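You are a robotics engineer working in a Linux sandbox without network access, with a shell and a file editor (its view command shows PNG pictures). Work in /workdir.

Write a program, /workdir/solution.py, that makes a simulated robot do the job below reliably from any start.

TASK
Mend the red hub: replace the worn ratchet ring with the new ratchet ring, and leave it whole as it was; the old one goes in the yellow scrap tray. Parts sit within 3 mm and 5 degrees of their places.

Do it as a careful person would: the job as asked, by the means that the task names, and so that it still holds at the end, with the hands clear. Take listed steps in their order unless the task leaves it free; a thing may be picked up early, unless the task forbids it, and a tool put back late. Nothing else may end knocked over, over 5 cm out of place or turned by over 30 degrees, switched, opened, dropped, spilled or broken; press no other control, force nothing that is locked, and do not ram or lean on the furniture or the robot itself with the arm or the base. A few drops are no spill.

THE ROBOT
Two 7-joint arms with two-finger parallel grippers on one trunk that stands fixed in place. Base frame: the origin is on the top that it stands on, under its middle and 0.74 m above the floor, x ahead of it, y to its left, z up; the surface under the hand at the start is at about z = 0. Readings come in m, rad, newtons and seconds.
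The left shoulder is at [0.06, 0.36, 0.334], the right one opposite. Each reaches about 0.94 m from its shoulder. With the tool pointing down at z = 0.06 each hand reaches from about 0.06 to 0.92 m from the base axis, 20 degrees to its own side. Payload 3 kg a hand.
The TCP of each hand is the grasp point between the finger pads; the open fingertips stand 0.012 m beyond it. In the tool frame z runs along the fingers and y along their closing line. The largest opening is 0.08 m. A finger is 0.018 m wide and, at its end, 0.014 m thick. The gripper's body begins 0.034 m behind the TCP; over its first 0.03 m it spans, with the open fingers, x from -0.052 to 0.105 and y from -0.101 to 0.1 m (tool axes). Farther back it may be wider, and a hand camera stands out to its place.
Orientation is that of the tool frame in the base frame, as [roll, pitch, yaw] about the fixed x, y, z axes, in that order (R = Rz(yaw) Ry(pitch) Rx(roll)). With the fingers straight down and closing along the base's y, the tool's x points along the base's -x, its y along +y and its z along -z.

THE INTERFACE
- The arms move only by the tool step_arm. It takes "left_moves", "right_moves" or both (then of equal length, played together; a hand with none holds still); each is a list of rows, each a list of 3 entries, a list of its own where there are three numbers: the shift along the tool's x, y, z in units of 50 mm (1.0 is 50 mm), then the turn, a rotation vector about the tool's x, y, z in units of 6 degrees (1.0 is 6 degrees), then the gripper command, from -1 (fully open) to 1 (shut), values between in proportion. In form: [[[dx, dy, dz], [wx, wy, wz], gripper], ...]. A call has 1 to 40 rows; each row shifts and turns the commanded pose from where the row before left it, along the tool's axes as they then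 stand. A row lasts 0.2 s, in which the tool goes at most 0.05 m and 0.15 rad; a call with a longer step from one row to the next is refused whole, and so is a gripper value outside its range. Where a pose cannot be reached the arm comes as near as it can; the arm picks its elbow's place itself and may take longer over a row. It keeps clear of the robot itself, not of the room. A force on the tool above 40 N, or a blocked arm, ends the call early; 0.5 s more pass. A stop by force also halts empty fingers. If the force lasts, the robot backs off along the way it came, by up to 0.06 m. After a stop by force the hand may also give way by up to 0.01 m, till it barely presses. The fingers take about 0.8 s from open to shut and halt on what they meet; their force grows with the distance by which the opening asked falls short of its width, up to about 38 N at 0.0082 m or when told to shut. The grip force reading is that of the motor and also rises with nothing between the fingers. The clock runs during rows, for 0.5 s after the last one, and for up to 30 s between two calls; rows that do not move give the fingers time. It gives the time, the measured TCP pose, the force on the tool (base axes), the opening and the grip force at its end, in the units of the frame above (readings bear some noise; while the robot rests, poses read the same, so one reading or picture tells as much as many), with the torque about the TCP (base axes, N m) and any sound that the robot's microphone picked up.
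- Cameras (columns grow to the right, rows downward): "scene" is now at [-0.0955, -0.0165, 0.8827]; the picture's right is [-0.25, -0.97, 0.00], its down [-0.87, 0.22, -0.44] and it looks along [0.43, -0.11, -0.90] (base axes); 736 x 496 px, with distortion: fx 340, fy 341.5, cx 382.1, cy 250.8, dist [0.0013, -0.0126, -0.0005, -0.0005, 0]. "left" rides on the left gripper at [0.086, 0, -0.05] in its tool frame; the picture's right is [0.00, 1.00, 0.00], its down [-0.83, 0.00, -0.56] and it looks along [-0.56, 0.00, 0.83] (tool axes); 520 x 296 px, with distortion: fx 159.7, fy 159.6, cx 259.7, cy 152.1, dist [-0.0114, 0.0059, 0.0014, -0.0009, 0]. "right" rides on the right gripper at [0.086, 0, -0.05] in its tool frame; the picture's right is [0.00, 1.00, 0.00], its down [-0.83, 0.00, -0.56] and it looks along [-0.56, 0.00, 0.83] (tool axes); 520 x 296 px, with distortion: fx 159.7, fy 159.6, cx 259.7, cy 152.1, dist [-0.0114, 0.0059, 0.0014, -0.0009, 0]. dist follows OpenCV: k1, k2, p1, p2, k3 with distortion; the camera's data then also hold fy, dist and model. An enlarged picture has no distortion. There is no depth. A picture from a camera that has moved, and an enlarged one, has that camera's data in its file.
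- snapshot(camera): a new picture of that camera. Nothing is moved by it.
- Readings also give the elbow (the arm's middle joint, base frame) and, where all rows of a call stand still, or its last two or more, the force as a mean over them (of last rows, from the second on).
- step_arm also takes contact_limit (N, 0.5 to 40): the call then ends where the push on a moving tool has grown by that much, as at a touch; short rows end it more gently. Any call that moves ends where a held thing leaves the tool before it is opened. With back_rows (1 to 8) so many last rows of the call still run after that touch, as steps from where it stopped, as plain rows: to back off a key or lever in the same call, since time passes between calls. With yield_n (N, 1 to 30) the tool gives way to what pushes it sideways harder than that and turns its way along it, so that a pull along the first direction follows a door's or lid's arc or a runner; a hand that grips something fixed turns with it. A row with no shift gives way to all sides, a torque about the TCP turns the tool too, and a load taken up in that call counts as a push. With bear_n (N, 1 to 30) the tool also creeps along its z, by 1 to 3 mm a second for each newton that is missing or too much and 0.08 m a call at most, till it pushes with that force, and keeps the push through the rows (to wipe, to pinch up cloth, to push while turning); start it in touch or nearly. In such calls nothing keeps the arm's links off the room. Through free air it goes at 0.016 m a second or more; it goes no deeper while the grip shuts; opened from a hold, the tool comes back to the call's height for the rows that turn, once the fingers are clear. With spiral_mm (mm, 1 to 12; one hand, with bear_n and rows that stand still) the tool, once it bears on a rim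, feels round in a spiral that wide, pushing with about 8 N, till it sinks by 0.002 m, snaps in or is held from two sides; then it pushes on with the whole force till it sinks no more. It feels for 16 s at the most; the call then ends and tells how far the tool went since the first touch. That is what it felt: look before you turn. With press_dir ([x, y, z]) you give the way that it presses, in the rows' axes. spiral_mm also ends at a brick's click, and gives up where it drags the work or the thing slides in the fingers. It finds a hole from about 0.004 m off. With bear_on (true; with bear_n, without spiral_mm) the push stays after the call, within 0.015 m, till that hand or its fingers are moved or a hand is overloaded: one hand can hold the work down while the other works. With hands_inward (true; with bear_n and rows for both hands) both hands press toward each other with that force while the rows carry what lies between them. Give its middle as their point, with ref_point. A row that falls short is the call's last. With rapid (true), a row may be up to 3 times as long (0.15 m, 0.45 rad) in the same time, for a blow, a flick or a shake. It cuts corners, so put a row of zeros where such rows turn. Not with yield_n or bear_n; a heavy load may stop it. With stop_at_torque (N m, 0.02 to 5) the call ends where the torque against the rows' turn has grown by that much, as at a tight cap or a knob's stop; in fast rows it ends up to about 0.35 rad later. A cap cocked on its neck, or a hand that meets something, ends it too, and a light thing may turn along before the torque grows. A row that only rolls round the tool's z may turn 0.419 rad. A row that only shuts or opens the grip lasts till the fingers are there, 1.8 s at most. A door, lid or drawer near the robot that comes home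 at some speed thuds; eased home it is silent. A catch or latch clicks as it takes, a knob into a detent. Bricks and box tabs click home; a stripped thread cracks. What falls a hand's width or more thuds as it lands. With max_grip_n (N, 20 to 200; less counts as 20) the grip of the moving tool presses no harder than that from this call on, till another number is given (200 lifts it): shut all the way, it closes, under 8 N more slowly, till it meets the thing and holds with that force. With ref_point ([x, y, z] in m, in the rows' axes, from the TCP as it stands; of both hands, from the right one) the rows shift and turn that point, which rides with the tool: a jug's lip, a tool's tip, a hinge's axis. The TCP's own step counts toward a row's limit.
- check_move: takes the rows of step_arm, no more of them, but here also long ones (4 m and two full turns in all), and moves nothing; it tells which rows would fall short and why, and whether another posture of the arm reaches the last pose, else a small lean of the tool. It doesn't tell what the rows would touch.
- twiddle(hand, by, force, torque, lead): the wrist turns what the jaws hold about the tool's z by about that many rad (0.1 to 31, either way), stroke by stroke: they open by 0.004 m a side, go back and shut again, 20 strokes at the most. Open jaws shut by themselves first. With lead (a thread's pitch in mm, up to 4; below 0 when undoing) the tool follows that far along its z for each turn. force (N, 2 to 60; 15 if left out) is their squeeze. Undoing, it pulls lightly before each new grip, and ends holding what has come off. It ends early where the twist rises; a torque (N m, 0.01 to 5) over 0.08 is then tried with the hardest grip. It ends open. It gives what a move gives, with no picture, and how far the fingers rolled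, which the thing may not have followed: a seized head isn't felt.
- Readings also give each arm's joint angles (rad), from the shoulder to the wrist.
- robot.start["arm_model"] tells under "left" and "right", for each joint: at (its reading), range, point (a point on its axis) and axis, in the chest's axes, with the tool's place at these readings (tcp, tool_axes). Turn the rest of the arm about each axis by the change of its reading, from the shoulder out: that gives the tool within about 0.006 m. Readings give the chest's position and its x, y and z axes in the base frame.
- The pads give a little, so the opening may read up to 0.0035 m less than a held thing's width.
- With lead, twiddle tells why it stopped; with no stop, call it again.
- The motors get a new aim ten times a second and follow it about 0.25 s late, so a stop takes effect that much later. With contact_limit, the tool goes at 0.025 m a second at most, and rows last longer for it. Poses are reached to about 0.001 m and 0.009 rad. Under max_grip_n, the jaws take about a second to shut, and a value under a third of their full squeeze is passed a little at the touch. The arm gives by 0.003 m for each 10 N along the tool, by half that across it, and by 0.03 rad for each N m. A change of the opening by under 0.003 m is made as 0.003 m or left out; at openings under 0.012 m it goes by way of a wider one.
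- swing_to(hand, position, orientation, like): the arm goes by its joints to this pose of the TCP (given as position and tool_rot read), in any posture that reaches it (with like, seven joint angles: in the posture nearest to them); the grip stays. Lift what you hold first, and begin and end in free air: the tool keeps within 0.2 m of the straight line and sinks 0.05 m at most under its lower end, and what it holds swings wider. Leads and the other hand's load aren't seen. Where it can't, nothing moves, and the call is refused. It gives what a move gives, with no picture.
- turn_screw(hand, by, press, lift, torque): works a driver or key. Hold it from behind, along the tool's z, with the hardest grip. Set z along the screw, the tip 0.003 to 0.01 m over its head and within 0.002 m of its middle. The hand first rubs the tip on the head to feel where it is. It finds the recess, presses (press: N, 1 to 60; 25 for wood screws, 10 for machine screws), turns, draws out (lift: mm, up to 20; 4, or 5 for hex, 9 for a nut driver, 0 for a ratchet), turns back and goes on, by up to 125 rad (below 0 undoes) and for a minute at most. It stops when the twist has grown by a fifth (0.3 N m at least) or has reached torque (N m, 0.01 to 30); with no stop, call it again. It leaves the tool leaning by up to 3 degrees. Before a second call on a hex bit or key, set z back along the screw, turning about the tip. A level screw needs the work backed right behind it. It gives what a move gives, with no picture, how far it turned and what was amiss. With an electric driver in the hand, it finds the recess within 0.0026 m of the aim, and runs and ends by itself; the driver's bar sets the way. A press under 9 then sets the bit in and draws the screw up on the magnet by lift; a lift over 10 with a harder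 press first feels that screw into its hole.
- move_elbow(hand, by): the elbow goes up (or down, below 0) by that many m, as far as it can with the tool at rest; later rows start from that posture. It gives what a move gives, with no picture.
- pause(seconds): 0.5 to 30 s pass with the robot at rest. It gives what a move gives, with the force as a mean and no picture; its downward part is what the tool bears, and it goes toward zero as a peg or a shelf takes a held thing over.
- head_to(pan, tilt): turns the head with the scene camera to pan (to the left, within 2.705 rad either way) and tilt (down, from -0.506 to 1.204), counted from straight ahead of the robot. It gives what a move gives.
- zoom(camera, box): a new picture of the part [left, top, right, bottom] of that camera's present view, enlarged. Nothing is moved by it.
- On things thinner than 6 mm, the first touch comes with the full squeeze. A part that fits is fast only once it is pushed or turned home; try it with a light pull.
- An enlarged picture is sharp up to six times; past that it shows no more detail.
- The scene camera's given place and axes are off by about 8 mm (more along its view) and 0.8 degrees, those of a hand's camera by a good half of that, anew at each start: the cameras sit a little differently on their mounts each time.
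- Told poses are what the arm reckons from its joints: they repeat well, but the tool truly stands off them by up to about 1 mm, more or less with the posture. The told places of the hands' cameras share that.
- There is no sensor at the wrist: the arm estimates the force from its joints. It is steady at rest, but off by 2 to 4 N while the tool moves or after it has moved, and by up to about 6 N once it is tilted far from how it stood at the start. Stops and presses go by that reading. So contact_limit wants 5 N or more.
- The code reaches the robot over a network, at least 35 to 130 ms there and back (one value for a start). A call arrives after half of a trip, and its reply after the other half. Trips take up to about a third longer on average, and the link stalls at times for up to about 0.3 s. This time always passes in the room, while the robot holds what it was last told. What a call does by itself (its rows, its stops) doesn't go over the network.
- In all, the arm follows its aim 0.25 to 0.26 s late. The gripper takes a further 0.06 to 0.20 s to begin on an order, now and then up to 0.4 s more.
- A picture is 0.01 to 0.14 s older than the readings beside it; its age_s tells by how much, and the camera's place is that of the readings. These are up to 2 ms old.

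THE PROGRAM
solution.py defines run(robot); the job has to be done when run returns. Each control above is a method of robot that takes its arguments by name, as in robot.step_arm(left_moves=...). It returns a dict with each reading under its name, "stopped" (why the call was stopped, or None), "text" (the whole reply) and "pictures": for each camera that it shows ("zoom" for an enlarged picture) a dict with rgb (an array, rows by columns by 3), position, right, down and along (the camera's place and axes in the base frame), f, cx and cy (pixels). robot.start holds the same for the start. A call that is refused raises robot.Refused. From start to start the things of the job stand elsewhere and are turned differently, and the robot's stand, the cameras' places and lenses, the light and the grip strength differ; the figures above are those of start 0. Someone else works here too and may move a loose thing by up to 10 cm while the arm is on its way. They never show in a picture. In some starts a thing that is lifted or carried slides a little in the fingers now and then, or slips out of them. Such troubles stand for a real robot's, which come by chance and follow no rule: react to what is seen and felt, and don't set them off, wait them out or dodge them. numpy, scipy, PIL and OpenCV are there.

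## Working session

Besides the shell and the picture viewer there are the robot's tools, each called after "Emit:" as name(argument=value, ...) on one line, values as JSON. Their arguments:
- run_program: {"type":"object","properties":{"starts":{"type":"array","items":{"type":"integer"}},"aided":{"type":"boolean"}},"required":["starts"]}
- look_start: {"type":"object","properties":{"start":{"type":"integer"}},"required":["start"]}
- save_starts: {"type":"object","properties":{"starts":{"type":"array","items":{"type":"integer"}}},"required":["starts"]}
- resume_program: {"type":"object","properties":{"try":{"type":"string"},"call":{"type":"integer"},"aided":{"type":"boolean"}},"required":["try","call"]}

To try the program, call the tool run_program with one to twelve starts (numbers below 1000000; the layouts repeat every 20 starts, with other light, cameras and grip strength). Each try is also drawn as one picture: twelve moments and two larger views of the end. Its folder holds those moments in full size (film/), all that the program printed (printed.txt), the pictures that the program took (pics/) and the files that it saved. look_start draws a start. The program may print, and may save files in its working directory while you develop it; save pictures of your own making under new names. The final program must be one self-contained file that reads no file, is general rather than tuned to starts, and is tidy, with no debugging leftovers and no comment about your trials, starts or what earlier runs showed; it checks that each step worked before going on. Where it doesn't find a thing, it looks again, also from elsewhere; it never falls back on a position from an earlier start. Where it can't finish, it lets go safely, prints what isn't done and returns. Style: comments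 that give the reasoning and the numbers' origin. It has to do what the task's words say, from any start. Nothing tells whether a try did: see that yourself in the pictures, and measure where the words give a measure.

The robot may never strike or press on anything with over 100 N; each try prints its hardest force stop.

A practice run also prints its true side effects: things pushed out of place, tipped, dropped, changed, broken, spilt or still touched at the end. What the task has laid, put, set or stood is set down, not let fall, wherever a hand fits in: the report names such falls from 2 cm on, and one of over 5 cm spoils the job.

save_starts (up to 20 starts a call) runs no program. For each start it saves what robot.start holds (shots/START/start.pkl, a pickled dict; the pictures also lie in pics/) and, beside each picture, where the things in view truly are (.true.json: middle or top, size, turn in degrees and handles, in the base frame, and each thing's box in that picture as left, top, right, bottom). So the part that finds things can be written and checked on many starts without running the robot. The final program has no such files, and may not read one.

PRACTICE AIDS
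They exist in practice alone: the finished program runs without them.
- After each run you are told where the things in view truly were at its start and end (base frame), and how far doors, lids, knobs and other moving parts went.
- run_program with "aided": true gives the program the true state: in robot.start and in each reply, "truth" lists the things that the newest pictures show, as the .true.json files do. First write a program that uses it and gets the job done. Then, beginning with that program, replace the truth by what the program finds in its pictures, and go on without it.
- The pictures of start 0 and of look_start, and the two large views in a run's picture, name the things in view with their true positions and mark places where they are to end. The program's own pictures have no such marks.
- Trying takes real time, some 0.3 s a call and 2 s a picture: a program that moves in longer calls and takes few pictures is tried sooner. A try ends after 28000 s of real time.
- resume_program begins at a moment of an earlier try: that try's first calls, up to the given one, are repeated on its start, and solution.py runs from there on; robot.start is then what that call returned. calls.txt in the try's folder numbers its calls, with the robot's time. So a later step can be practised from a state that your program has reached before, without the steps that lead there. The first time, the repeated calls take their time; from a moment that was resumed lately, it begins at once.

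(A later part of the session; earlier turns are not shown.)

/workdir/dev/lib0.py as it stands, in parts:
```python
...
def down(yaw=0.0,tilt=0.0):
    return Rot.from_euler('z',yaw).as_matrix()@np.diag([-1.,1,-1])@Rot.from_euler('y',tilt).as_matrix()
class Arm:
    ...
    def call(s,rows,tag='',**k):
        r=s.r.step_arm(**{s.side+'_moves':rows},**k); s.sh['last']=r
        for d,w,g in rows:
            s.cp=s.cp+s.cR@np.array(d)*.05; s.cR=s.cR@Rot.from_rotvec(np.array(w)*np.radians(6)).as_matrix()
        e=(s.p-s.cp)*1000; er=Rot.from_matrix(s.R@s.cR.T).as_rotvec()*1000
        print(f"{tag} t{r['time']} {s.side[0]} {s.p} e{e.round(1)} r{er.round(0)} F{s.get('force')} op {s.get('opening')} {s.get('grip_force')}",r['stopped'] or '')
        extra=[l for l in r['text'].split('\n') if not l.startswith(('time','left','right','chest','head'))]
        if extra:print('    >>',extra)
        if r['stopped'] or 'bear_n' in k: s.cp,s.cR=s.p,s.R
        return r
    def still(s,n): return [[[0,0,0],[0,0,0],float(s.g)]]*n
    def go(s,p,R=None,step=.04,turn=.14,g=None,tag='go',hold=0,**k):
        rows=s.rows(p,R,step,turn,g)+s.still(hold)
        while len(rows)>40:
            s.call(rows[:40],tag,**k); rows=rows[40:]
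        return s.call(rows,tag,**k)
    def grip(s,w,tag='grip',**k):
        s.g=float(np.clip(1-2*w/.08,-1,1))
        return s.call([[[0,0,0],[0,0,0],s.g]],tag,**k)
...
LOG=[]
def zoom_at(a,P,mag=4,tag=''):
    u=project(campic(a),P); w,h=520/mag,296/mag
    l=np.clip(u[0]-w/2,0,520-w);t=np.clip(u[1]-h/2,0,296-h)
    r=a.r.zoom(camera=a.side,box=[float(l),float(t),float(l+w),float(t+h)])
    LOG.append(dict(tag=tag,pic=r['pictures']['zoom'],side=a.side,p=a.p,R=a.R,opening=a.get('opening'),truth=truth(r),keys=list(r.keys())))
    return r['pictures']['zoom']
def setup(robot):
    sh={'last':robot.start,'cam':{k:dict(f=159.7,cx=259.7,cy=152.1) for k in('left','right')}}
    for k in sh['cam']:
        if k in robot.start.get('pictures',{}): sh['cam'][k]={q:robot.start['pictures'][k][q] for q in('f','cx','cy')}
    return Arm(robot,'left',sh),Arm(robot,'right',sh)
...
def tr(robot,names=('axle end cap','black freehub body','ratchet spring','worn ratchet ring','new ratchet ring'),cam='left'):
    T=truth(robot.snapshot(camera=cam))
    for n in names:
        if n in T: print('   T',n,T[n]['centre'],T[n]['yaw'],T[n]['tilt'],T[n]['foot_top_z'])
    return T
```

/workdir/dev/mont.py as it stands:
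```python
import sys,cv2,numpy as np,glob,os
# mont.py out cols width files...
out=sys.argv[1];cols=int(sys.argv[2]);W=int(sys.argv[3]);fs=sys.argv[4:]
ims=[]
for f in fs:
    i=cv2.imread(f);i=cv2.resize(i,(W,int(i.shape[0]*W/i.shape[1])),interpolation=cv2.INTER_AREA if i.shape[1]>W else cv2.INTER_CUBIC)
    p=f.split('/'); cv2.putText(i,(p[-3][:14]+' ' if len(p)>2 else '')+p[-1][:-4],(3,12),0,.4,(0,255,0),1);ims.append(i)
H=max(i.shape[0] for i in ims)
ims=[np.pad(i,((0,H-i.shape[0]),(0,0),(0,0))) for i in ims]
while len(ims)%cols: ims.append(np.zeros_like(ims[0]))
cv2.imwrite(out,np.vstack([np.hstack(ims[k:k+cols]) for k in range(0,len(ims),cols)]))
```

Emit:
run_program(starts=[0], aided=true)

```text
start 0: the program ran to its end; ended at 106 s after 91 calls; force stops 0; side effects: none; picture: runs/005_start0/film.png
truly, at the start (base frame, m): new ratchet ring middle [0.217, -0.186, 0.005], turned -24.0 degrees; black freehub body middle [0.31, -0.165, 0.14], turned -90.0 degrees; axle end cap middle [0.31, -0.165, 0.168], turned -90.0 degrees; scrap top [0.42, -0.31, 0.004], turned -90.0 degrees; sprocket cluster middle [0.33, -0.556, 0.072], turned 90.0 degrees; twenty-one-tooth sprocket middle [0.332, -0.475, 0.054], turned 180.0 degrees; nineteen-tooth sprocket middle [0.332, -0.595, 0.05], turned 180.0 degrees; fifteen-tooth sprocket middle [0.33, -0.514, 0.042], turned -90.0 degrees; seventeen-tooth sprocket middle [0.331, -0.435, 0.046], turned 180.0 degrees; sprocket holder middle [0.33, -0.515, 0.019], turned -90.0 degrees; hub service leaflet middle [0.611, -0.221, 0.133], turned -85.0 degrees; cassette leaflet middle [0.634, -0.705, 0.133], turned -90.0 degrees; yellow scrap tray middle [0.42, -0.31, 0.015], turned -90.0 degrees
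truly, at the end (base frame, m): new ratchet ring middle [0.217, -0.186, 0.005], turned -24.0 degrees; ratchet spring middle [0.42, -0.045, 0.004], turned -90.0 degrees; black freehub body middle [0.2, -0.064, 0.02], turned -90.0 degrees; axle end cap middle [0.21, 0.034, 0.008], turned -90.0 degrees; worn ratchet ring middle [0.421, -0.291, 0.009], turned -83.0 degrees; scrap top [0.42, -0.31, 0.004], turned -90.0 degrees; yellow scrap tray middle [0.42, -0.31, 0.015], turned -90.0 degrees; seventeen-tooth sprocket middle [0.331, -0.435, 0.046], turned 180.0 degrees; hub service leaflet middle [0.611, -0.221, 0.133], turned -85.0 degrees; tall red riser middle [0.26, 0.09, 0.01], turned -90.0 degrees; short silver riser middle [0.38, 0.09, 0.005], turned -90.0 degrees; sprocket cluster middle [0.33, -0.556, 0.072], turned 90.0 degrees; twenty-one-tooth sprocket middle [0.332, -0.475, 0.054], turned 180.0 degrees; nineteen-tooth sprocket middle [0.332, -0.595, 0.05], turned 180.0 degrees; bike computer middle [0.49, 0.09, 0.009], turned -90.0 degrees; fifteen-tooth sprocket middle [0.33, -0.514, 0.042], turned -90.0 degrees
 0.2004] e[ 0.1 -0.4  0.4] r[ 4.  2. -1.] F[0.3, 0.5, -0.2] op 0.0424 0.1 
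go t81.9 l [ 0.3102 -0.1649  0.1579] e[0.2 0.1 0.4] r[ 2.  4. -2.] F[0.9, -0.8, 0.2] op 0.0463 0.1 
go t83.2 l [ 0.3104 -0.1652  0.1379] e[ 0.4 -0.2  0.4] r[ 2.  2. -2.] F[0.1, -1.6, -0.2] op 0.0463 0.1 
grip t84.2 l [ 0.3104 -0.165   0.1384] e[ 0.4 -0.   0.9] r[ 2.  2. -2.] F[0.4, -1.4, -0.2] op 0.0286 37.6 
pull t85.3 l [ 0.3106 -0.1651  0.1412] e[ 0.6 -0.1  0.7] r[ 2.  4. -2.] F[0.6, -1.2, -0.2] op 0.0286 37.5 
pull t86.5 l [ 0.3104 -0.165   0.1436] e[ 0.4 -0.   0.1] r[ 2.  2. -2.] F[0.2, -1.2, 0.1] op 0.0286 37.7 
pull t87.6 l [ 0.3103 -0.1651  0.1472] e[ 0.3 -0.1  0.7] r[ 2.  2. -2.] F[-0.3, -0.5, 0.1] op 0.0286 38.3 
go t89.2 l [ 0.3103 -0.1651  0.2357] e[ 0.3 -0.1  0.7] r[ 2.  2. -2.] F[-0.8, -0.6, 0.5] op 0.0286 37.6 
go t91.5 l [ 0.4211 -0.2898  0.2355] e[1.1 0.2 0.5] r[ 2.  2. -2.] F[-0.1, -0.6, 0.6] op 0.0286 38.0 
go t94.0 l [ 0.4198 -0.2898  0.0315] e[-0.2  0.2 -0. ] r[ 2.  4. -2.] F[0.0, -0.6, 0.8] op 0.0286 38.4 
go t96.1 l [ 0.4204 -0.2906  0.0237] e[ 0.4 -0.6  4.2] r[ 2.  2. -2.] F[0.2, 0.5, 1.2] op 0.0286 37.5 stopped in row 7 (left hand): the force on the tool changed by as much as was asked; the commanded pose now lies on the row's line, as far along as the tool got
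    >> ["stopped in row 7 (left hand): the force on the tool changed by as much as was asked; the commanded pose now lies on the row's line, as far along as the tool got"]
grip t97.3 l [ 0.4204 -0.2906  0.0236] e[ 0.   0.  -0.1] r[0. 0. 0.] F[0.3, 0.2, 0.7] op 0.0455 0.0 
go t98.0 l [ 0.4203 -0.2893  0.0603] e[ 0.3  0.7 -1.2] r[ 2.  2. -2.] F[-0.3, 0.2, -0.1] op 0.0455 0.0 
go t99.7 l [ 0.4194 -0.2889  0.2351] e[-0.6  1.1  0.1] r[-0.  4. -2.] F[0.5, 0.2, -0.4] op 0.0455 0.0 
go t101.3 l [ 0.3096 -0.1642  0.1999] e[-0.4  0.8 -0.1] r[-0.  2. -2.] F[0.7, -0.5, 0.5] op 0.0455 0.0 
go t102.8 l [ 0.339  -0.1646  0.2107] e[-1.   0.4  0.7] r[-8.  3.  1.] F[-0.3, -0.1, 0.3] op 0.0455 0.0 
go t104.9 l [ 0.3095 -0.1649  0.1999] e[-0.5  0.1 -0.1] r[-7. -1.  4.] F[0.7, -0.5, 0.8] op 0.0455 0.0 
go t106.1 l [ 0.3095 -0.1639  0.2348] e[-0.5  1.1 -0.2] r[-7.  0. -4.] F[-0.1, 0.7, -0.4] op 0.0455 0.1 
   T axle end cap [0.21, 0.034, 0.008] -90.0 0 [0.0, 0.016]
   T black freehub body [0.2, -0.064, 0.02] -90.0 0 [0.0, 0.04]
   T ratchet spring [0.42, -0.045, 0.004] -90.0 0 [0.0, 0.007]
   T worn ratchet ring [0.421, -0.291, 0.009] -83.0 0 [0.004, 0.013]
   T new ratchet ring [0.217, -0.186, 0.005] -24.0 0 [0.0, 0.009]
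```

```bash
cd /workdir; d=$(ls -d runs/* | tail -1); ls $d; cut -c1-250 $d/printed.txt; python3 dev/mont.py m.png 4 480 $d/pics/*zoom.png
```

```text
calls.txt
film
film.png
log.pkl
pics
printed.txt
solution.py
go t1.5 r [ 0.2996 -0.6201  0.4205] e[-0.4 -0.1  0.5] r[-0. -2.  2.] F[-1.1, 0.8, 1.0] op 0.0801 0.1 
go t4.0 l [ 0.3098 -0.1648  0.2198] e[-0.2  0.2 -0.2] r[0. 0. 0.] F[0.3, -0.9, -0.5] op 0.0801 0.1 
go t6.8 l [ 0.3104 -0.1653  0.2196] e[ 0.4 -0.3 -0.4] r[2. 0. 0.] F[0.2, 0.6, 1.1] op 0.0801 0.1 
go t9.4 l [ 0.3104 -0.165   0.2493] e[ 0.4  0.  -0.7] r[-1. -1. -3.] F[-0.8, 0.5, -0.2] op 0.0801 0.1 
go t15.1 l [ 0.3105 -0.1654  0.2189] e[ 0.5 -0.4 -1.1] r[ 1. -0.  1.] F[-0.1, -0.7, 1.5] op 0.0801 0.1 
go t17.7 l [ 0.3104 -0.1651  0.2594] e[ 0.4 -0.1 -0.6] r[-1. -1. -1.] F[1.0, 0.0, -0.1] op 0.0801 0.1 
go t20.1 l [ 0.31   -0.1656  0.2094] e[ 0.  -0.6 -0.6] r[-1. -0.  2.] F[-0.1, -1.0, -0.4] op 0.0801 0.0 
go t21.6 l [ 0.3499 -0.1652  0.2992] e[-0.1 -0.2 -0.8] r[ 4. -2. -1.] F[0.0, -0.8, -0.3] op 0.0801 0.0 
go t22.9 l [ 0.3105 -0.1648  0.2187] e[ 0.5  0.2 -1.3] r[ 4. -3. -1.] F[1.1, 0.2, -0.7] op 0.04 0.1 
go t24.1 l [ 0.3112 -0.1647  0.1926] e[ 1.2  0.3 -1.4] r[ 4. -2. -1.] F[0.3, -0.6, 0.4] op 0.0369 0.1 
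go t25.6 l [ 0.3109 -0.165   0.1726] e[ 0.9  0.  -1.4] r[ 4. -2. -1.] F[-0.4, 0.3, 0.5] op 0.0369 0.0 
grip t26.6 l [ 0.311  -0.165   0.1727] e[ 1.   0.  -1.3] r[ 4. -2. -1.] F[-0.4, 0.2, 0.7] op 0.0213 38.1 
pull t27.7 l [ 0.311  -0.165   0.1727] e[ 1.   0.  -4.3] r[ 4. -2. -1.] F[0.9, -2.3, -5.9] op 0.0213 38.0 
pull t28.9 l [ 0.311  -0.1651  0.1792] e[ 1.  -0.1 -0.8] r[ 4. -2. -1.] F[0.1, 0.2, -0.1] op 0.0213 37.7 
    >> ['heard: pop']
pull t30.0 l [ 0.3111 -0.1652  0.1823] e[ 1.1 -0.2 -0.7] r[ 4. -2. -1.] F[0.0, 0.0, -0.8] op 0.0213 38.1 
go t31.3 l [ 0.3101 -0.165   0.2338] e[ 0.1  0.  -1.2] r[ 4. -2. -1.] F[-0.4, 0.4, -0.3] op 0.0213 37.7 
go t33.1 l [0.2104 0.0348 0.2332] e[ 0.4 -0.2 -1.8] r[ 4. -3. -1.] F[-0.7, -0.2, 1.2] op 0.0213 37.8 
go t34.8 l [0.2108 0.0345 0.0227] e[ 0.8 -0.5 -1.3] r[ 4. -2. -1.] F[0.1, -0.1, 0.0] op 0.0213 37.9 
go t37.1 l [0.2109 0.0343 0.0125] e[ 0.9 -0.7  0.5] r[ 4. -2. -1.] F[1.1, 1.0, 0.6] op 0.0213 37.9 stopped in row 7 (left hand): the force on the tool changed by as much as was asked; the commanded pose now lies on the row's line, as far along as the
    >> ["stopped in row 7 (left hand): the force on the tool changed by as much as was asked; the commanded pose now lies on the row's line, as far along as the tool got"]
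grip t38.2 l [0.2109 0.0343 0.0125] e[0. 0. 0.] r[0. 0. 0.] F[1.1, 0.4, 0.1] op 0.0382 0.0 
go t39.1 l [0.21   0.0359 0.0535] e[ 0.   0.9 -0.5] r[-7. -0.  0.] F[0.6, -0.6, 0.4] op 0.0382 0.1 
go t40.8 l [0.21   0.0364 0.2349] e[ 0.   1.4 -0.1] r[-7. -2. -2.] F[-0.6, -1.1, 0.7] op 0.0382 0.0 
go t42.5 l [ 0.3101 -0.1638  0.2201] e[0.1 1.2 0.1] r[-2.  3. -1.] F[-0.1, 0.5, 0.5] op 0.0382 0.0 
go t44.3 l [ 0.3097 -0.1634  0.1719] e[-0.3  1.6 -0.1] r[ 0.  3. -5.] F[-0.2, -0.1, 0.3] op 0.0523 0.1 
go t45.6 l [ 0.3107 -0.1638  0.1519] e[ 0.7  1.2 -0.1] r[0. 3. 0.] F[1.2, 0.1, 0.6] op 0.0523 0.0 
grip t46.8 l [ 0.3099 -0.1645  0.152 ] e[-0.1  0.5  0. ] r[0. 3. 0.] F[-0.9, -1.8, 0.3] op 0.0343 38.0 
pull t47.9 l [ 0.3099 -0.1643  0.1547] e[-0.1  0.7 -0.3] r[0. 3. 0.] F[0.0, -0.1, -0.7] op 0.0343 37.7 
pull t49.1 l [ 0.3098 -0.1643  0.1577] e[-0.2  0.7 -0.3] r[0. 3. 0.] F[0.3, 0.2, -0.3] op 0.0343 37.7 
pull t50.2 l [ 0.3099 -0.1644  0.1604] e[-0.1  0.6 -0.6] r[0. 3. 0.] F[0.7, 0.2, 0.3] op 0.0343 37.6 
go t51.6 l [ 0.3098 -0.1635  0.2354] e[-0.2  1.5  0.4] r[-3. -0.  0.] F[-0.2, 0.1, -0.6] op 0.0348 38.3 
go t53.0 l [ 0.2005 -0.0636  0.2345] e[ 0.5  1.4 -0.5] r[-4. -2.  0.] F[-0.1, -0.8, -1.1] op 0.0348 38.5 
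go t54.5 l [ 0.1998 -0.0644  0.0427] e[-0.2  0.6  0.7] r[-4.  1.  0.] F[0.4, -1.1, 0.2] op 0.0348 38.4 
go t56.5 l [ 0.1999 -0.0639  0.0325] e[-0.1  1.1  2.5] r[-3. -0.  0.] F[0.2, -0.4, 0.2] op 0.0348 38.0 stopped in row 6 (left hand): the force on the tool changed by as much as was asked; the commanded pose now lies on the row's line, as far along as
    >> ["stopped in row 6 (left hand): the force on the tool changed by as much as was asked; the commanded pose now lies on the row's line, as far along as the tool got"]
grip t57.5 l [ 0.1998 -0.0638  0.0325] e[-0.1  0.1  0. ] r[0. 0. 0.] F[0.3, -0.4, -0.2] op 0.0517 0.0 
go t58.4 l [ 0.2003 -0.065   0.0717] e[ 0.3  0.  -0.3] r[-3. -0.  2.] F[0.7, -2.0, -0.2] op 0.0517 0.1 
go t60.0 l [ 0.2004 -0.0649  0.2355] e[0.4 0.1 0.5] r[-5. -0.  0.] F[-1.1, -0.8, 0.5] op 0.0517 0.0 
go t61.7 l [ 0.3111 -0.1658  0.2   ] e[ 1.1 -0.8  0. ] r[ 4. -2.  2.] F[0.0, 0.5, 1.2] op 0.0517 0.0 
go t63.0 l [ 0.3102 -0.1655  0.1624] e[ 0.2 -0.5 -0.1] r[ 2. -2.  1.] F[0.6, 0.4, 0.9] op 0.0419 0.0 
go t64.3 l [ 0.3106 -0.1652  0.1426] e[ 0.6 -0.2  0.1] r[ 2. -2.  1.] F[-0.2, -0.1, -0.1] op 0.0419 0.0 
grip t65.5 l [ 0.3105 -0.1652  0.1427] e[ 0.5 -0.2  0.2] r[ 2. -2.  1.] F[0.0, -0.3, 0.2] op 0.0244 37.8 
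pull t66.6 l [ 0.3106 -0.1651  0.1456] e[ 0.6 -0.1  0.1] r[ 2. -2.  1.] F[0.7, -0.2, -0.3] op 0.0244 37.6 
pull t67.8 l [ 0.3104 -0.1653  0.1487] e[ 0.4 -0.3  0.2] r[ 2. -2.  1.] F[-0.1, -0.1, -0.9] op 0.0244 37.5 
pull t68.9 l [ 0.3106 -0.1651  0.1515] e[ 0.6 -0.1  0. ] r[ 2. -2.  1.] F[0.1, 0.2, -0.3] op 0.0244 37.7 
go t70.5 l [ 0.3105 -0.1651  0.2355] e[ 0.5 -0.1  0.5] r[-1. -2. -1.] F[0.0, 0.3, -0.2] op 0.0244 38.3 
go t72.1 l [ 0.4206 -0.0449  0.235 ] e[0.6 0.1 0. ] r[-1. -2. -1.] F[-0.4, -1.2, 1.0] op 0.0244 38.0 
go t73.8 l [ 0.4198 -0.045   0.0234] e[-0.2  0.  -0.1] r[-1. -4. -2.] F[-0.1, -0.5, 0.4] op 0.0244 37.6 
go t75.9 l [ 0.4203 -0.0451  0.0142] e[ 0.3 -0.1  2.7] r[-1. -2. -1.] F[0.6, -0.9, 0.1] op 0.0244 38.0 stopped in row 6 (left hand): the force on the tool changed by as much as was asked; the commanded pose now lies on the row's line, as far along as
    >> ["stopped in row 6 (left hand): the force on the tool changed by as much as was asked; the commanded pose now lies on the row's line, as far along as the tool got"]
grip t76.9 l [ 0.4203 -0.0451  0.0141] e[ 0.   0.  -0.1] r[ 2. -0.  0.] F[0.6, -1.0, -0.3] op 0.0424 0.0 
go t77.6 l [ 0.4196 -0.045   0.0531] e[-0.4  0.  -0.4] r[1. 3. 1.] F[0.3, -1.3, 0.6] op 0.0424 0.0 
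go t79.2 l [ 0.4207 -0.0453  0.235 ] e[ 0.7 -0.3  0. ] r[ 1.  3. -2.] F[0.3, -0.5, -0.4] op 0.0424 0.0 
go t80.7 l [ 0.3101 -0.1654  0.2004] e[ 0.1 -0.4  0.4] r[ 4.  2. -1.] F[0.3, 0.5, -0.2] op 0.0424 0.1 
go t81.9 l [ 0.3102 -0.1649  0.1579] e[0.2 0.1 0.4] r[ 2.  4. -2.] F[0.9, -0.8, 0.2] op 0.0463 0.1 
go t83.2 l [ 0.3104 -0.1652  0.1379] e[ 0.4 -0.2  0.4] r[ 2.  2. -2.] F[0.1, -1.6, -0.2] op 0.0463 0.1 
grip t84.2 l [ 0.3104 -0.165   0.1384] e[ 0.4 -0.   0.9] r[ 2.  2. -2.] F[0.4, -1.4, -0.2] op 0.0286 37.6 
pull t85.3 l [ 0.3106 -0.1651  0.1412] e[ 0.6 -0.1  0.7] r[ 2.  4. -2.] F[0.6, -1.2, -0.2] op 0.0286 37.5 
pull t86.5 l [ 0.3104 -0.165   0.1436] e[ 0.4 -0.   0.1] r[ 2.  2. -2.] F[0.2, -1.2, 0.1] op 0.0286 37.7 
pull t87.6 l [ 0.3103 -0.1651  0.1472] e[ 0.3 -0.1  0.7] r[ 2.  2. -2.] F[-0.3, -0.5, 0.1] op 0.0286 38.3 
go t89.2 l [ 0.3103 -0.1651  0.2357] e[ 0.3 -0.1  0.7] r[ 2.  2. -2.] F[-0.8, -0.6, 0.5] op 0.0286 37.6 
go t91.5 l [ 0.4211 -0.2898  0.2355] e[1.1 0.2 0.5] r[ 2.  2. -2.] F[-0.1, -0.6, 0.6] op 0.0286 38.0 
go t94.0 l [ 0.4198 -0.2898  0.0315] e[-0.2  0.2 -0. ] r[ 2.  4. -2.] F[0.0, -0.6, 0.8] op 0.0286 38.4 
go t96.1 l [ 0.4204 -0.2906  0.0237] e[ 0.4 -0.6  4.2] r[ 2.  2. -2.] F[0.2, 0.5, 1.2] op 0.0286 37.5 stopped in row 7 (left hand): the force on the tool changed by as much as was asked; the commanded pose now lies on the row's line, as far along as 
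    >> ["stopped in row 7 (left hand): the force on the tool changed by as much as was asked; the commanded pose now lies on the row's line, as far along as the tool got"]
grip t97.3 l [ 0.4204 -0.2906  0.0236] e[ 0.   0.  -0.1] r[0. 0. 0.] F[0.3, 0.2, 0.7] op 0.0455 0.0 
go t98.0 l [ 0.4203 -0.2893  0.0603] e[ 0.3  0.7 -1.2] r[ 2.  2. -2.] F[-0.3, 0.2, -0.1] op 0.0455 0.0 
go t99.7 l [ 0.4194 -0.2889  0.2351] e[-0.6  1.1  0.1] r[-0.  4. -2.] F[0.5, 0.2, -0.4] op 0.0455 0.0 
go t101.3 l [ 0.3096 -0.1642  0.1999] e[-0.4  0.8 -0.1] r[-0.  2. -2.] F[0.7, -0.5, 0.5] op 0.0455 0.0 
go t102.8 l [ 0.339  -0.1646  0.2107] e[-1.   0.4  0.7] r[-8.  3.  1.] F[-0.3, -0.1, 0.3] op 0.0455 0.0 
go t104.9 l [ 0.3095 -0.1649  0.1999] e[-0.5  0.1 -0.1] r[-7. -1.  4.] F[0.7, -0.5, 0.8] op 0.0455 0.0 
go t106.1 l [ 0.3095 -0.1639  0.2348] e[-0.5  1.1 -0.2] r[-7.  0. -4.] F[-0.1, 0.7, -0.4] op 0.0455 0.1 
   T axle end cap [0.21, 0.034, 0.008] -90.0 0 [0.0, 0.016]
   T black freehub body [0.2, -0.064, 0.02] -90.0 0 [0.0, 0.04]
   T ratchet spring [0.42, -0.045, 0.004] -90.0 0 [0.0, 0.007]
   T worn ratchet ring [0.421, -0.291, 0.009] -83.0 0 [0.004, 0.013]
   T new ratchet ring [0.217, -0.186, 0.005] -24.0 0 [0.0, 0.009]
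```

View /workdir/m.png

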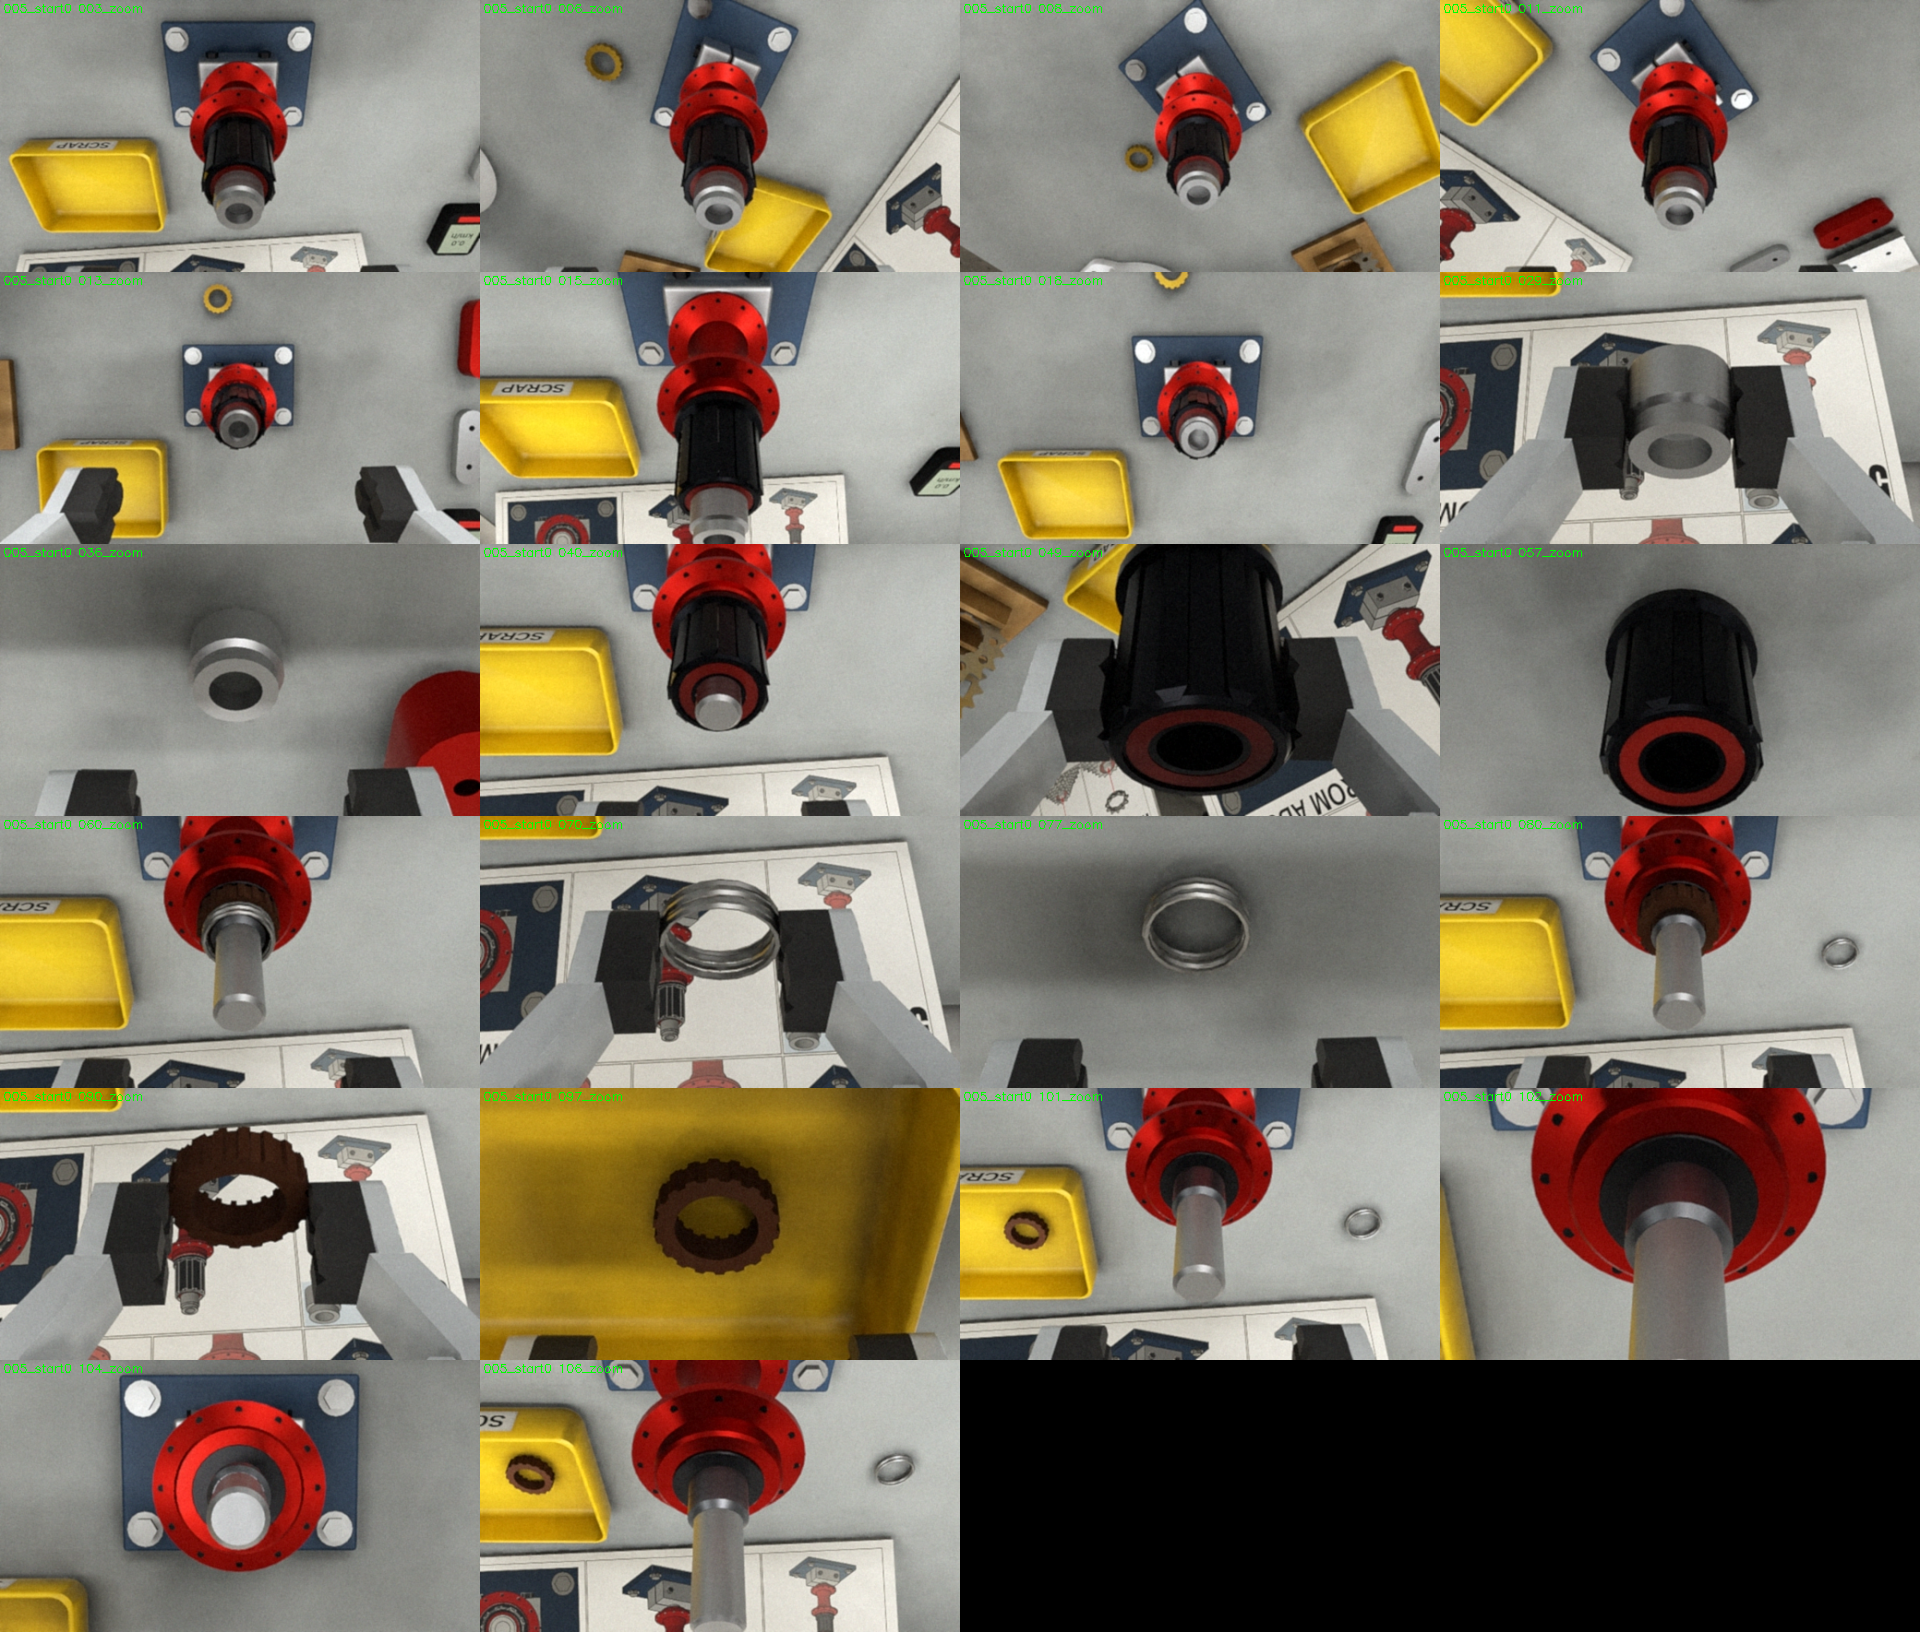

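```bash
cd /workdir
sed -i "s/,r\['stopped'\] or '')/,(r['stopped'] or '')[:110])/; s/('time','left','right','chest','head')/('time','left','right','chest','head','stopped')/" dev/lib0.py
cat > dev/e4.py <<'E'
def run(robot):
    try: job(robot)
    finally: pickle.dump(LOG,open('log.pkl','wb'))
def job(robot):
    print(robot.start.keys())
    if 'left_position' not in robot.start: robot.start=robot.pause(seconds=.5)
    L,Rr=setup(robot)
    x,y=.31,-.165
    a=L; Y=down(0)
    def on(spot,z,zh,name,w,press=0):
        a.go([*spot,.235],Y,g=1-2*(w+.02)/.08)
        a.go([*spot,z+.04],Y); zoom_at(a,[*spot,.01],4,'table '+name)
        a.go([*spot,z],Y,step=.01); a.grip(0)
        a.go([*spot,.235],Y); a.go([x+.001,y,.215],Y)
        zoom_at(a,a.p-[0,0,.015],3.5,'held '+name)
        a.go([x+.001,y,zh],Y,step=.002,contact_limit=6,tag='insert')
        if press:
            r=a.call(a.still(10),bear_n=press,tag='bear')
        a.grip(w+.016); a.go([x,y,.2],Y); zoom_at(a,[x,y,.14],3,'after '+name); tr(robot)
        a.go([x,y,.235],Y)
    on([.217,-.186],.0165,.137,'new',.03)
    on([.42,-.045],.0135,.141,'spring',.026)
    Y=down(-.8)
    on([.2,-.064],.032,.150,'body',.036,10)
    Y=down(0)
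    on([.21,.034],.014,.172,'cap',.022,28)
E
cat dev/lib0.py dev/e4.py > solution.py; tail -3 runs/005_start0/calls.txt
```

```text
89 104.9 s zoom
90 106.1 s step_arm
91 106.1 s snapshot
```

Emit:
resume_program(try="005_start0", call=90, aided=true)

```text
start 0: the program ran to its end; ended at 188 s after 58 calls; force stops 1, the hardest at 40 N; side effects: none; picture: runs/006_start0/film.png
truly, at the start (base frame, m): new ratchet ring middle [0.217, -0.186, 0.005], turned -24.0 degrees; black freehub body middle [0.31, -0.165, 0.14], turned -90.0 degrees; axle end cap middle [0.31, -0.165, 0.168], turned -90.0 degrees; scrap top [0.42, -0.31, 0.004], turned -90.0 degrees; sprocket cluster middle [0.33, -0.556, 0.072], turned 90.0 degrees; twenty-one-tooth sprocket middle [0.332, -0.475, 0.054], turned 180.0 degrees; nineteen-tooth sprocket middle [0.332, -0.595, 0.05], turned 180.0 degrees; fifteen-tooth sprocket middle [0.33, -0.514, 0.042], turned -90.0 degrees; seventeen-tooth sprocket middle [0.331, -0.435, 0.046], turned 180.0 degrees; sprocket holder middle [0.33, -0.515, 0.019], turned -90.0 degrees; hub service leaflet middle [0.611, -0.221, 0.133], turned -85.0 degrees; cassette leaflet middle [0.634, -0.705, 0.133], turned -90.0 degrees; yellow scrap tray middle [0.42, -0.31, 0.015], turned -90.0 degrees
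truly, at the end (base frame, m): new ratchet ring middle [0.31, -0.165, 0.124], turned -25.0 degrees; ratchet spring middle [0.311, -0.165, 0.132], turned -90.0 degrees; black freehub body middle [0.308, 0.046, 0.019], turned -41.0 degrees; axle end cap middle [0.31, -0.165, 0.168], turned -90.0 degrees; worn ratchet ring middle [0.421, -0.291, 0.009], turned -83.0 degrees; scrap top [0.42, -0.31, 0.004], turned -90.0 degrees; yellow scrap tray middle [0.42, -0.31, 0.015], turned -90.0 degrees; seventeen-tooth sprocket middle [0.331, -0.435, 0.046], turned 180.0 degrees; hub service leaflet middle [0.611, -0.221, 0.133], turned -85.0 degrees; tall red riser middle [0.26, 0.09, 0.01], turned -90.0 degrees; short silver riser middle [0.38, 0.09, 0.005], turned -90.0 degrees; twenty-one-tooth sprocket middle [0.332, -0.475, 0.054], turned 180.0 degrees; sprocket cluster middle [0.33, -0.556, 0.072], turned 90.0 degrees; nineteen-tooth sprocket middle [0.332, -0.595, 0.05], turned 180.0 degrees; bike computer middle [0.49, 0.09, 0.009], turned -90.0 degrees; fifteen-tooth sprocket middle [0.33, -0.514, 0.042], turned -90.0 degrees
nd cap [0.21, 0.034, 0.008] -90.0 0 [0.0, 0.016]
   T black freehub body [0.308, 0.046, 0.019] -41.0 94 [-0.011, 0.049]
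   T ratchet spring [0.311, -0.165, 0.132] -90.0 0 [0.129, 0.136]
   T new ratchet ring [0.31, -0.165, 0.124] -25.0 0 [0.12, 0.129]
go t164.7 l [ 0.3103 -0.1645  0.2301] e[ 0.3  0.5 -4.9] r[-1.  1. -5.] F[0.3, -1.3, 0.3] op 0.0523 0.1 
go t167.2 l [0.2114 0.0338 0.2305] e[ 1.4 -0.2 -4.5] r[-2. -3. -6.] F[0.6, -0.3, 0.3] op 0.0421 0.0 
go t169.5 l [0.2108 0.035  0.0494] e[ 0.8  1.  -4.6] r[-1.  0. -4.] F[0.4, -0.9, -0.1] op 0.0421 0.0 
go t171.1 l [0.2108 0.0341 0.0124] e[ 0.8  0.1 -1.6] r[-1.  0. -4.] F[-0.2, 0.1, 2.1] op 0.0421 0.1 stopped in row 4 (left hand): the force on the tool passed its limit at 40 N (the readings are from after the 
    >> ['stops so far: 1, the hardest at 40 N']
grip t172.2 l [0.2108 0.0342 0.0127] e[0.  0.1 0.3] r[0. 0. 0.] F[0.1, 0.4, 1.6] op 0.0211 38.0 
    >> ['stops so far: 1, the hardest at 40 N']
go t174.8 l [0.2104 0.0334 0.2347] e[ 0.4 -0.6 -0.3] r[-1.  0. -4.] F[-0.5, -0.9, -0.8] op 0.0211 37.8 
    >> ['stops so far: 1, the hardest at 40 N']
go t177.3 l [ 0.3111 -0.1657  0.2146] e[ 0.1 -0.7 -0.4] r[-1.  0. -4.] F[1.2, -0.4, 0.3] op 0.0213 37.9 
    >> ['stops so far: 1, the hardest at 40 N']
insert t182.3 l [ 0.3108 -0.1653  0.1741] e[-0.2 -0.3  2.1] r[-1.  0. -4.] F[-0.1, -0.1, 1.0] op 0.0213 38.0 stopped in row 22 (left hand): the force on the tool changed by as much as was asked; the commanded pose now l
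    >> ['stops so far: 1, the hardest at 40 N']
bear t184.9 l [ 0.3115 -0.1651  0.1708] e[ 0.7  0.2 -3.3] r[-3. -5. -0.] F[-2.5, 9.5, 29.1] op 0.0213 37.7 
    >> ['heard: snap', 'stops so far: 1, the hardest at 40 N']
grip t186.2 l [ 0.3114 -0.165   0.1708] e[-0.1  0.1  0. ] r[ 2. -0.  0.] F[0.1, -0.8, 1.7] op 0.0382 0.0 
    >> ['stops so far: 1, the hardest at 40 N']
go t187.0 l [ 0.3096 -0.1642  0.1879] e[ -0.4   0.8 -12.1] r[0. 4. 6.] F[0.2, 0.1, -0.1] op 0.0382 0.1 
    >> ['stops so far: 1, the hardest at 40 N']
   T axle end cap [0.31, -0.165, 0.168] -90.0 0 [0.16, 0.176]
   T black freehub body [0.308, 0.046, 0.019] -41.0 94 [-0.011, 0.049]
   T ratchet spring [0.311, -0.165, 0.132] -90.0 0 [0.129, 0.136]
   T worn ratchet ring [0.421, -0.291, 0.009] -83.0 0 [0.004, 0.013]
   T new ratchet ring [0.31, -0.165, 0.124] -25.0 0 [0.12, 0.129]
go t187.8 l [ 0.3099 -0.1647  0.2238] e[ -0.1   0.3 -11.2] r[6. 7. 5.] F[0.9, -0.2, -0.5] op 0.0382 0.1 
    >> ['stops so far: 1, the hardest at 40 N']
```

```bash
cd /workdir; d=$(ls -d runs/* | tail -1); grep -v '^go' $d/printed.txt | cut -c1-200 ; python3 dev/mont.py m.png 4 400 $(ls $d/pics/*zoom.png | tail -12)
```

```text
dict_keys(['stopped', 'text', 'time', 'left_position', 'left_tool_rot', 'left_force', 'left_torque', 'left_opening', 'left_grip_force', 'left_joint angles', 'left_elbow', 'right_position', 'right_tool
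grip t111.5 l [ 0.2174 -0.1857  0.0169] e[0.4 0.3 0.4] r[6. 2. 9.] F[1.0, -0.2, 1.1] op 0.0286 38.5 
insert t122.8 l [ 0.3111 -0.1649  0.1374] e[0.1 0.1 0.4] r[4. 2. 9.] F[0.2, -0.4, -0.7] op 0.0286 37.7 
grip t124.0 l [ 0.3112 -0.1648  0.1373] e[0.2 0.2 0.3] r[4. 2. 9.] F[0.7, -0.3, -0.6] op 0.0455 0.0 
   T axle end cap [0.21, 0.034, 0.008] -90.0 0 [0.0, 0.016]
   T black freehub body [0.2, -0.064, 0.02] -90.0 0 [0.0, 0.04]
   T ratchet spring [0.42, -0.045, 0.004] -90.0 0 [0.0, 0.007]
   T worn ratchet ring [0.421, -0.291, 0.009] -83.0 0 [0.004, 0.013]
   T new ratchet ring [0.31, -0.165, 0.124] -25.0 0 [0.12, 0.129]
grip t131.6 l [ 0.4193 -0.0437  0.0142] e[-0.7  1.3  0.7] r[5. 2. 6.] F[0.3, 0.1, 0.3] op 0.0244 38.4 
insert t143.1 l [ 0.3104 -0.1651  0.1431] e[-0.6 -0.1  2.1] r[5. 2. 6.] F[1.2, -0.6, 0.6] op 0.0244 38.1 
grip t144.0 l [ 0.3117 -0.1654  0.1429] e[ 0.7 -0.4  1.9] r[5. 2. 6.] F[1.2, -0.5, 0.8] op 0.0424 0.1 
   T axle end cap [0.21, 0.034, 0.008] -90.0 0 [0.0, 0.016]
   T black freehub body [0.2, -0.064, 0.02] -90.0 0 [0.0, 0.04]
   T ratchet spring [0.311, -0.165, 0.132] -90.0 0 [0.129, 0.136]
   T worn ratchet ring [0.421, -0.291, 0.009] -83.0 0 [0.004, 0.013]
   T new ratchet ring [0.31, -0.165, 0.124] -25.0 0 [0.12, 0.129]
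grip t151.8 l [ 0.1999 -0.0637  0.0344] e[-0.1  0.3  2.4] r[ 5. -0.  4.] F[0.4, -0.7, 0.2] op 0.0348 38.2 
insert t158.8 l [ 0.3103 -0.1655  0.1823] e[-0.7 -0.5 32.3] r[0. 3. 2.] F[-0.1, -0.8, 0.6] op 0.0 29.5 stopped in row 18 (left hand): the force on the tool changed by as much as was asked; the command
bear t161.4 l [ 0.3103 -0.1655  0.1823] e[0. 0. 0.] r[ 0. -3. -0.] F[-2.5, 3.3, 11.6] op 0.0 29.8 
grip t162.9 l [ 0.3101 -0.1656  0.1822] e[-0.2 -0.1 -0.1] r[1. 5. 0.] F[-0.5, -1.1, -0.1] op 0.0523 0.0 
   T axle end cap [0.21, 0.034, 0.008] -90.0 0 [0.0, 0.016]
   T black freehub body [0.308, 0.046, 0.019] -41.0 94 [-0.011, 0.049]
   T ratchet spring [0.311, -0.165, 0.132] -90.0 0 [0.129, 0.136]
   T new ratchet ring [0.31, -0.165, 0.124] -25.0 0 [0.12, 0.129]
    >> ['stops so far: 1, the hardest at 40 N']
grip t172.2 l [0.2108 0.0342 0.0127] e[0.  0.1 0.3] r[0. 0. 0.] F[0.1, 0.4, 1.6] op 0.0211 38.0 
    >> ['stops so far: 1, the hardest at 40 N']
    >> ['stops so far: 1, the hardest at 40 N']
    >> ['stops so far: 1, the hardest at 40 N']
insert t182.3 l [ 0.3108 -0.1653  0.1741] e[-0.2 -0.3  2.1] r[-1.  0. -4.] F[-0.1, -0.1, 1.0] op 0.0213 38.0 stopped in row 22 (left hand): the force on the tool changed by as much as was asked; the c
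    >> ['stops so far: 1, the hardest at 40 N']
bear t184.9 l [ 0.3115 -0.1651  0.1708] e[ 0.7  0.2 -3.3] r[-3. -5. -0.] F[-2.5, 9.5, 29.1] op 0.0213 37.7 
    >> ['heard: snap', 'stops so far: 1, the hardest at 40 N']
grip t186.2 l [ 0.3114 -0.165   0.1708] e[-0.1  0.1  0. ] r[ 2. -0.  0.] F[0.1, -0.8, 1.7] op 0.0382 0.0 
    >> ['stops so far: 1, the hardest at 40 N']
    >> ['stops so far: 1, the hardest at 40 N']
   T axle end cap [0.31, -0.165, 0.168] -90.0 0 [0.16, 0.176]
   T black freehub body [0.308, 0.046, 0.019] -41.0 94 [-0.011, 0.049]
   T ratchet spring [0.311, -0.165, 0.132] -90.0 0 [0.129, 0.136]
   T worn ratchet ring [0.421, -0.291, 0.009] -83.0 0 [0.004, 0.013]
   T new ratchet ring [0.31, -0.165, 0.124] -25.0 0 [0.12, 0.129]
    >> ['stops so far: 1, the hardest at 40 N']
```

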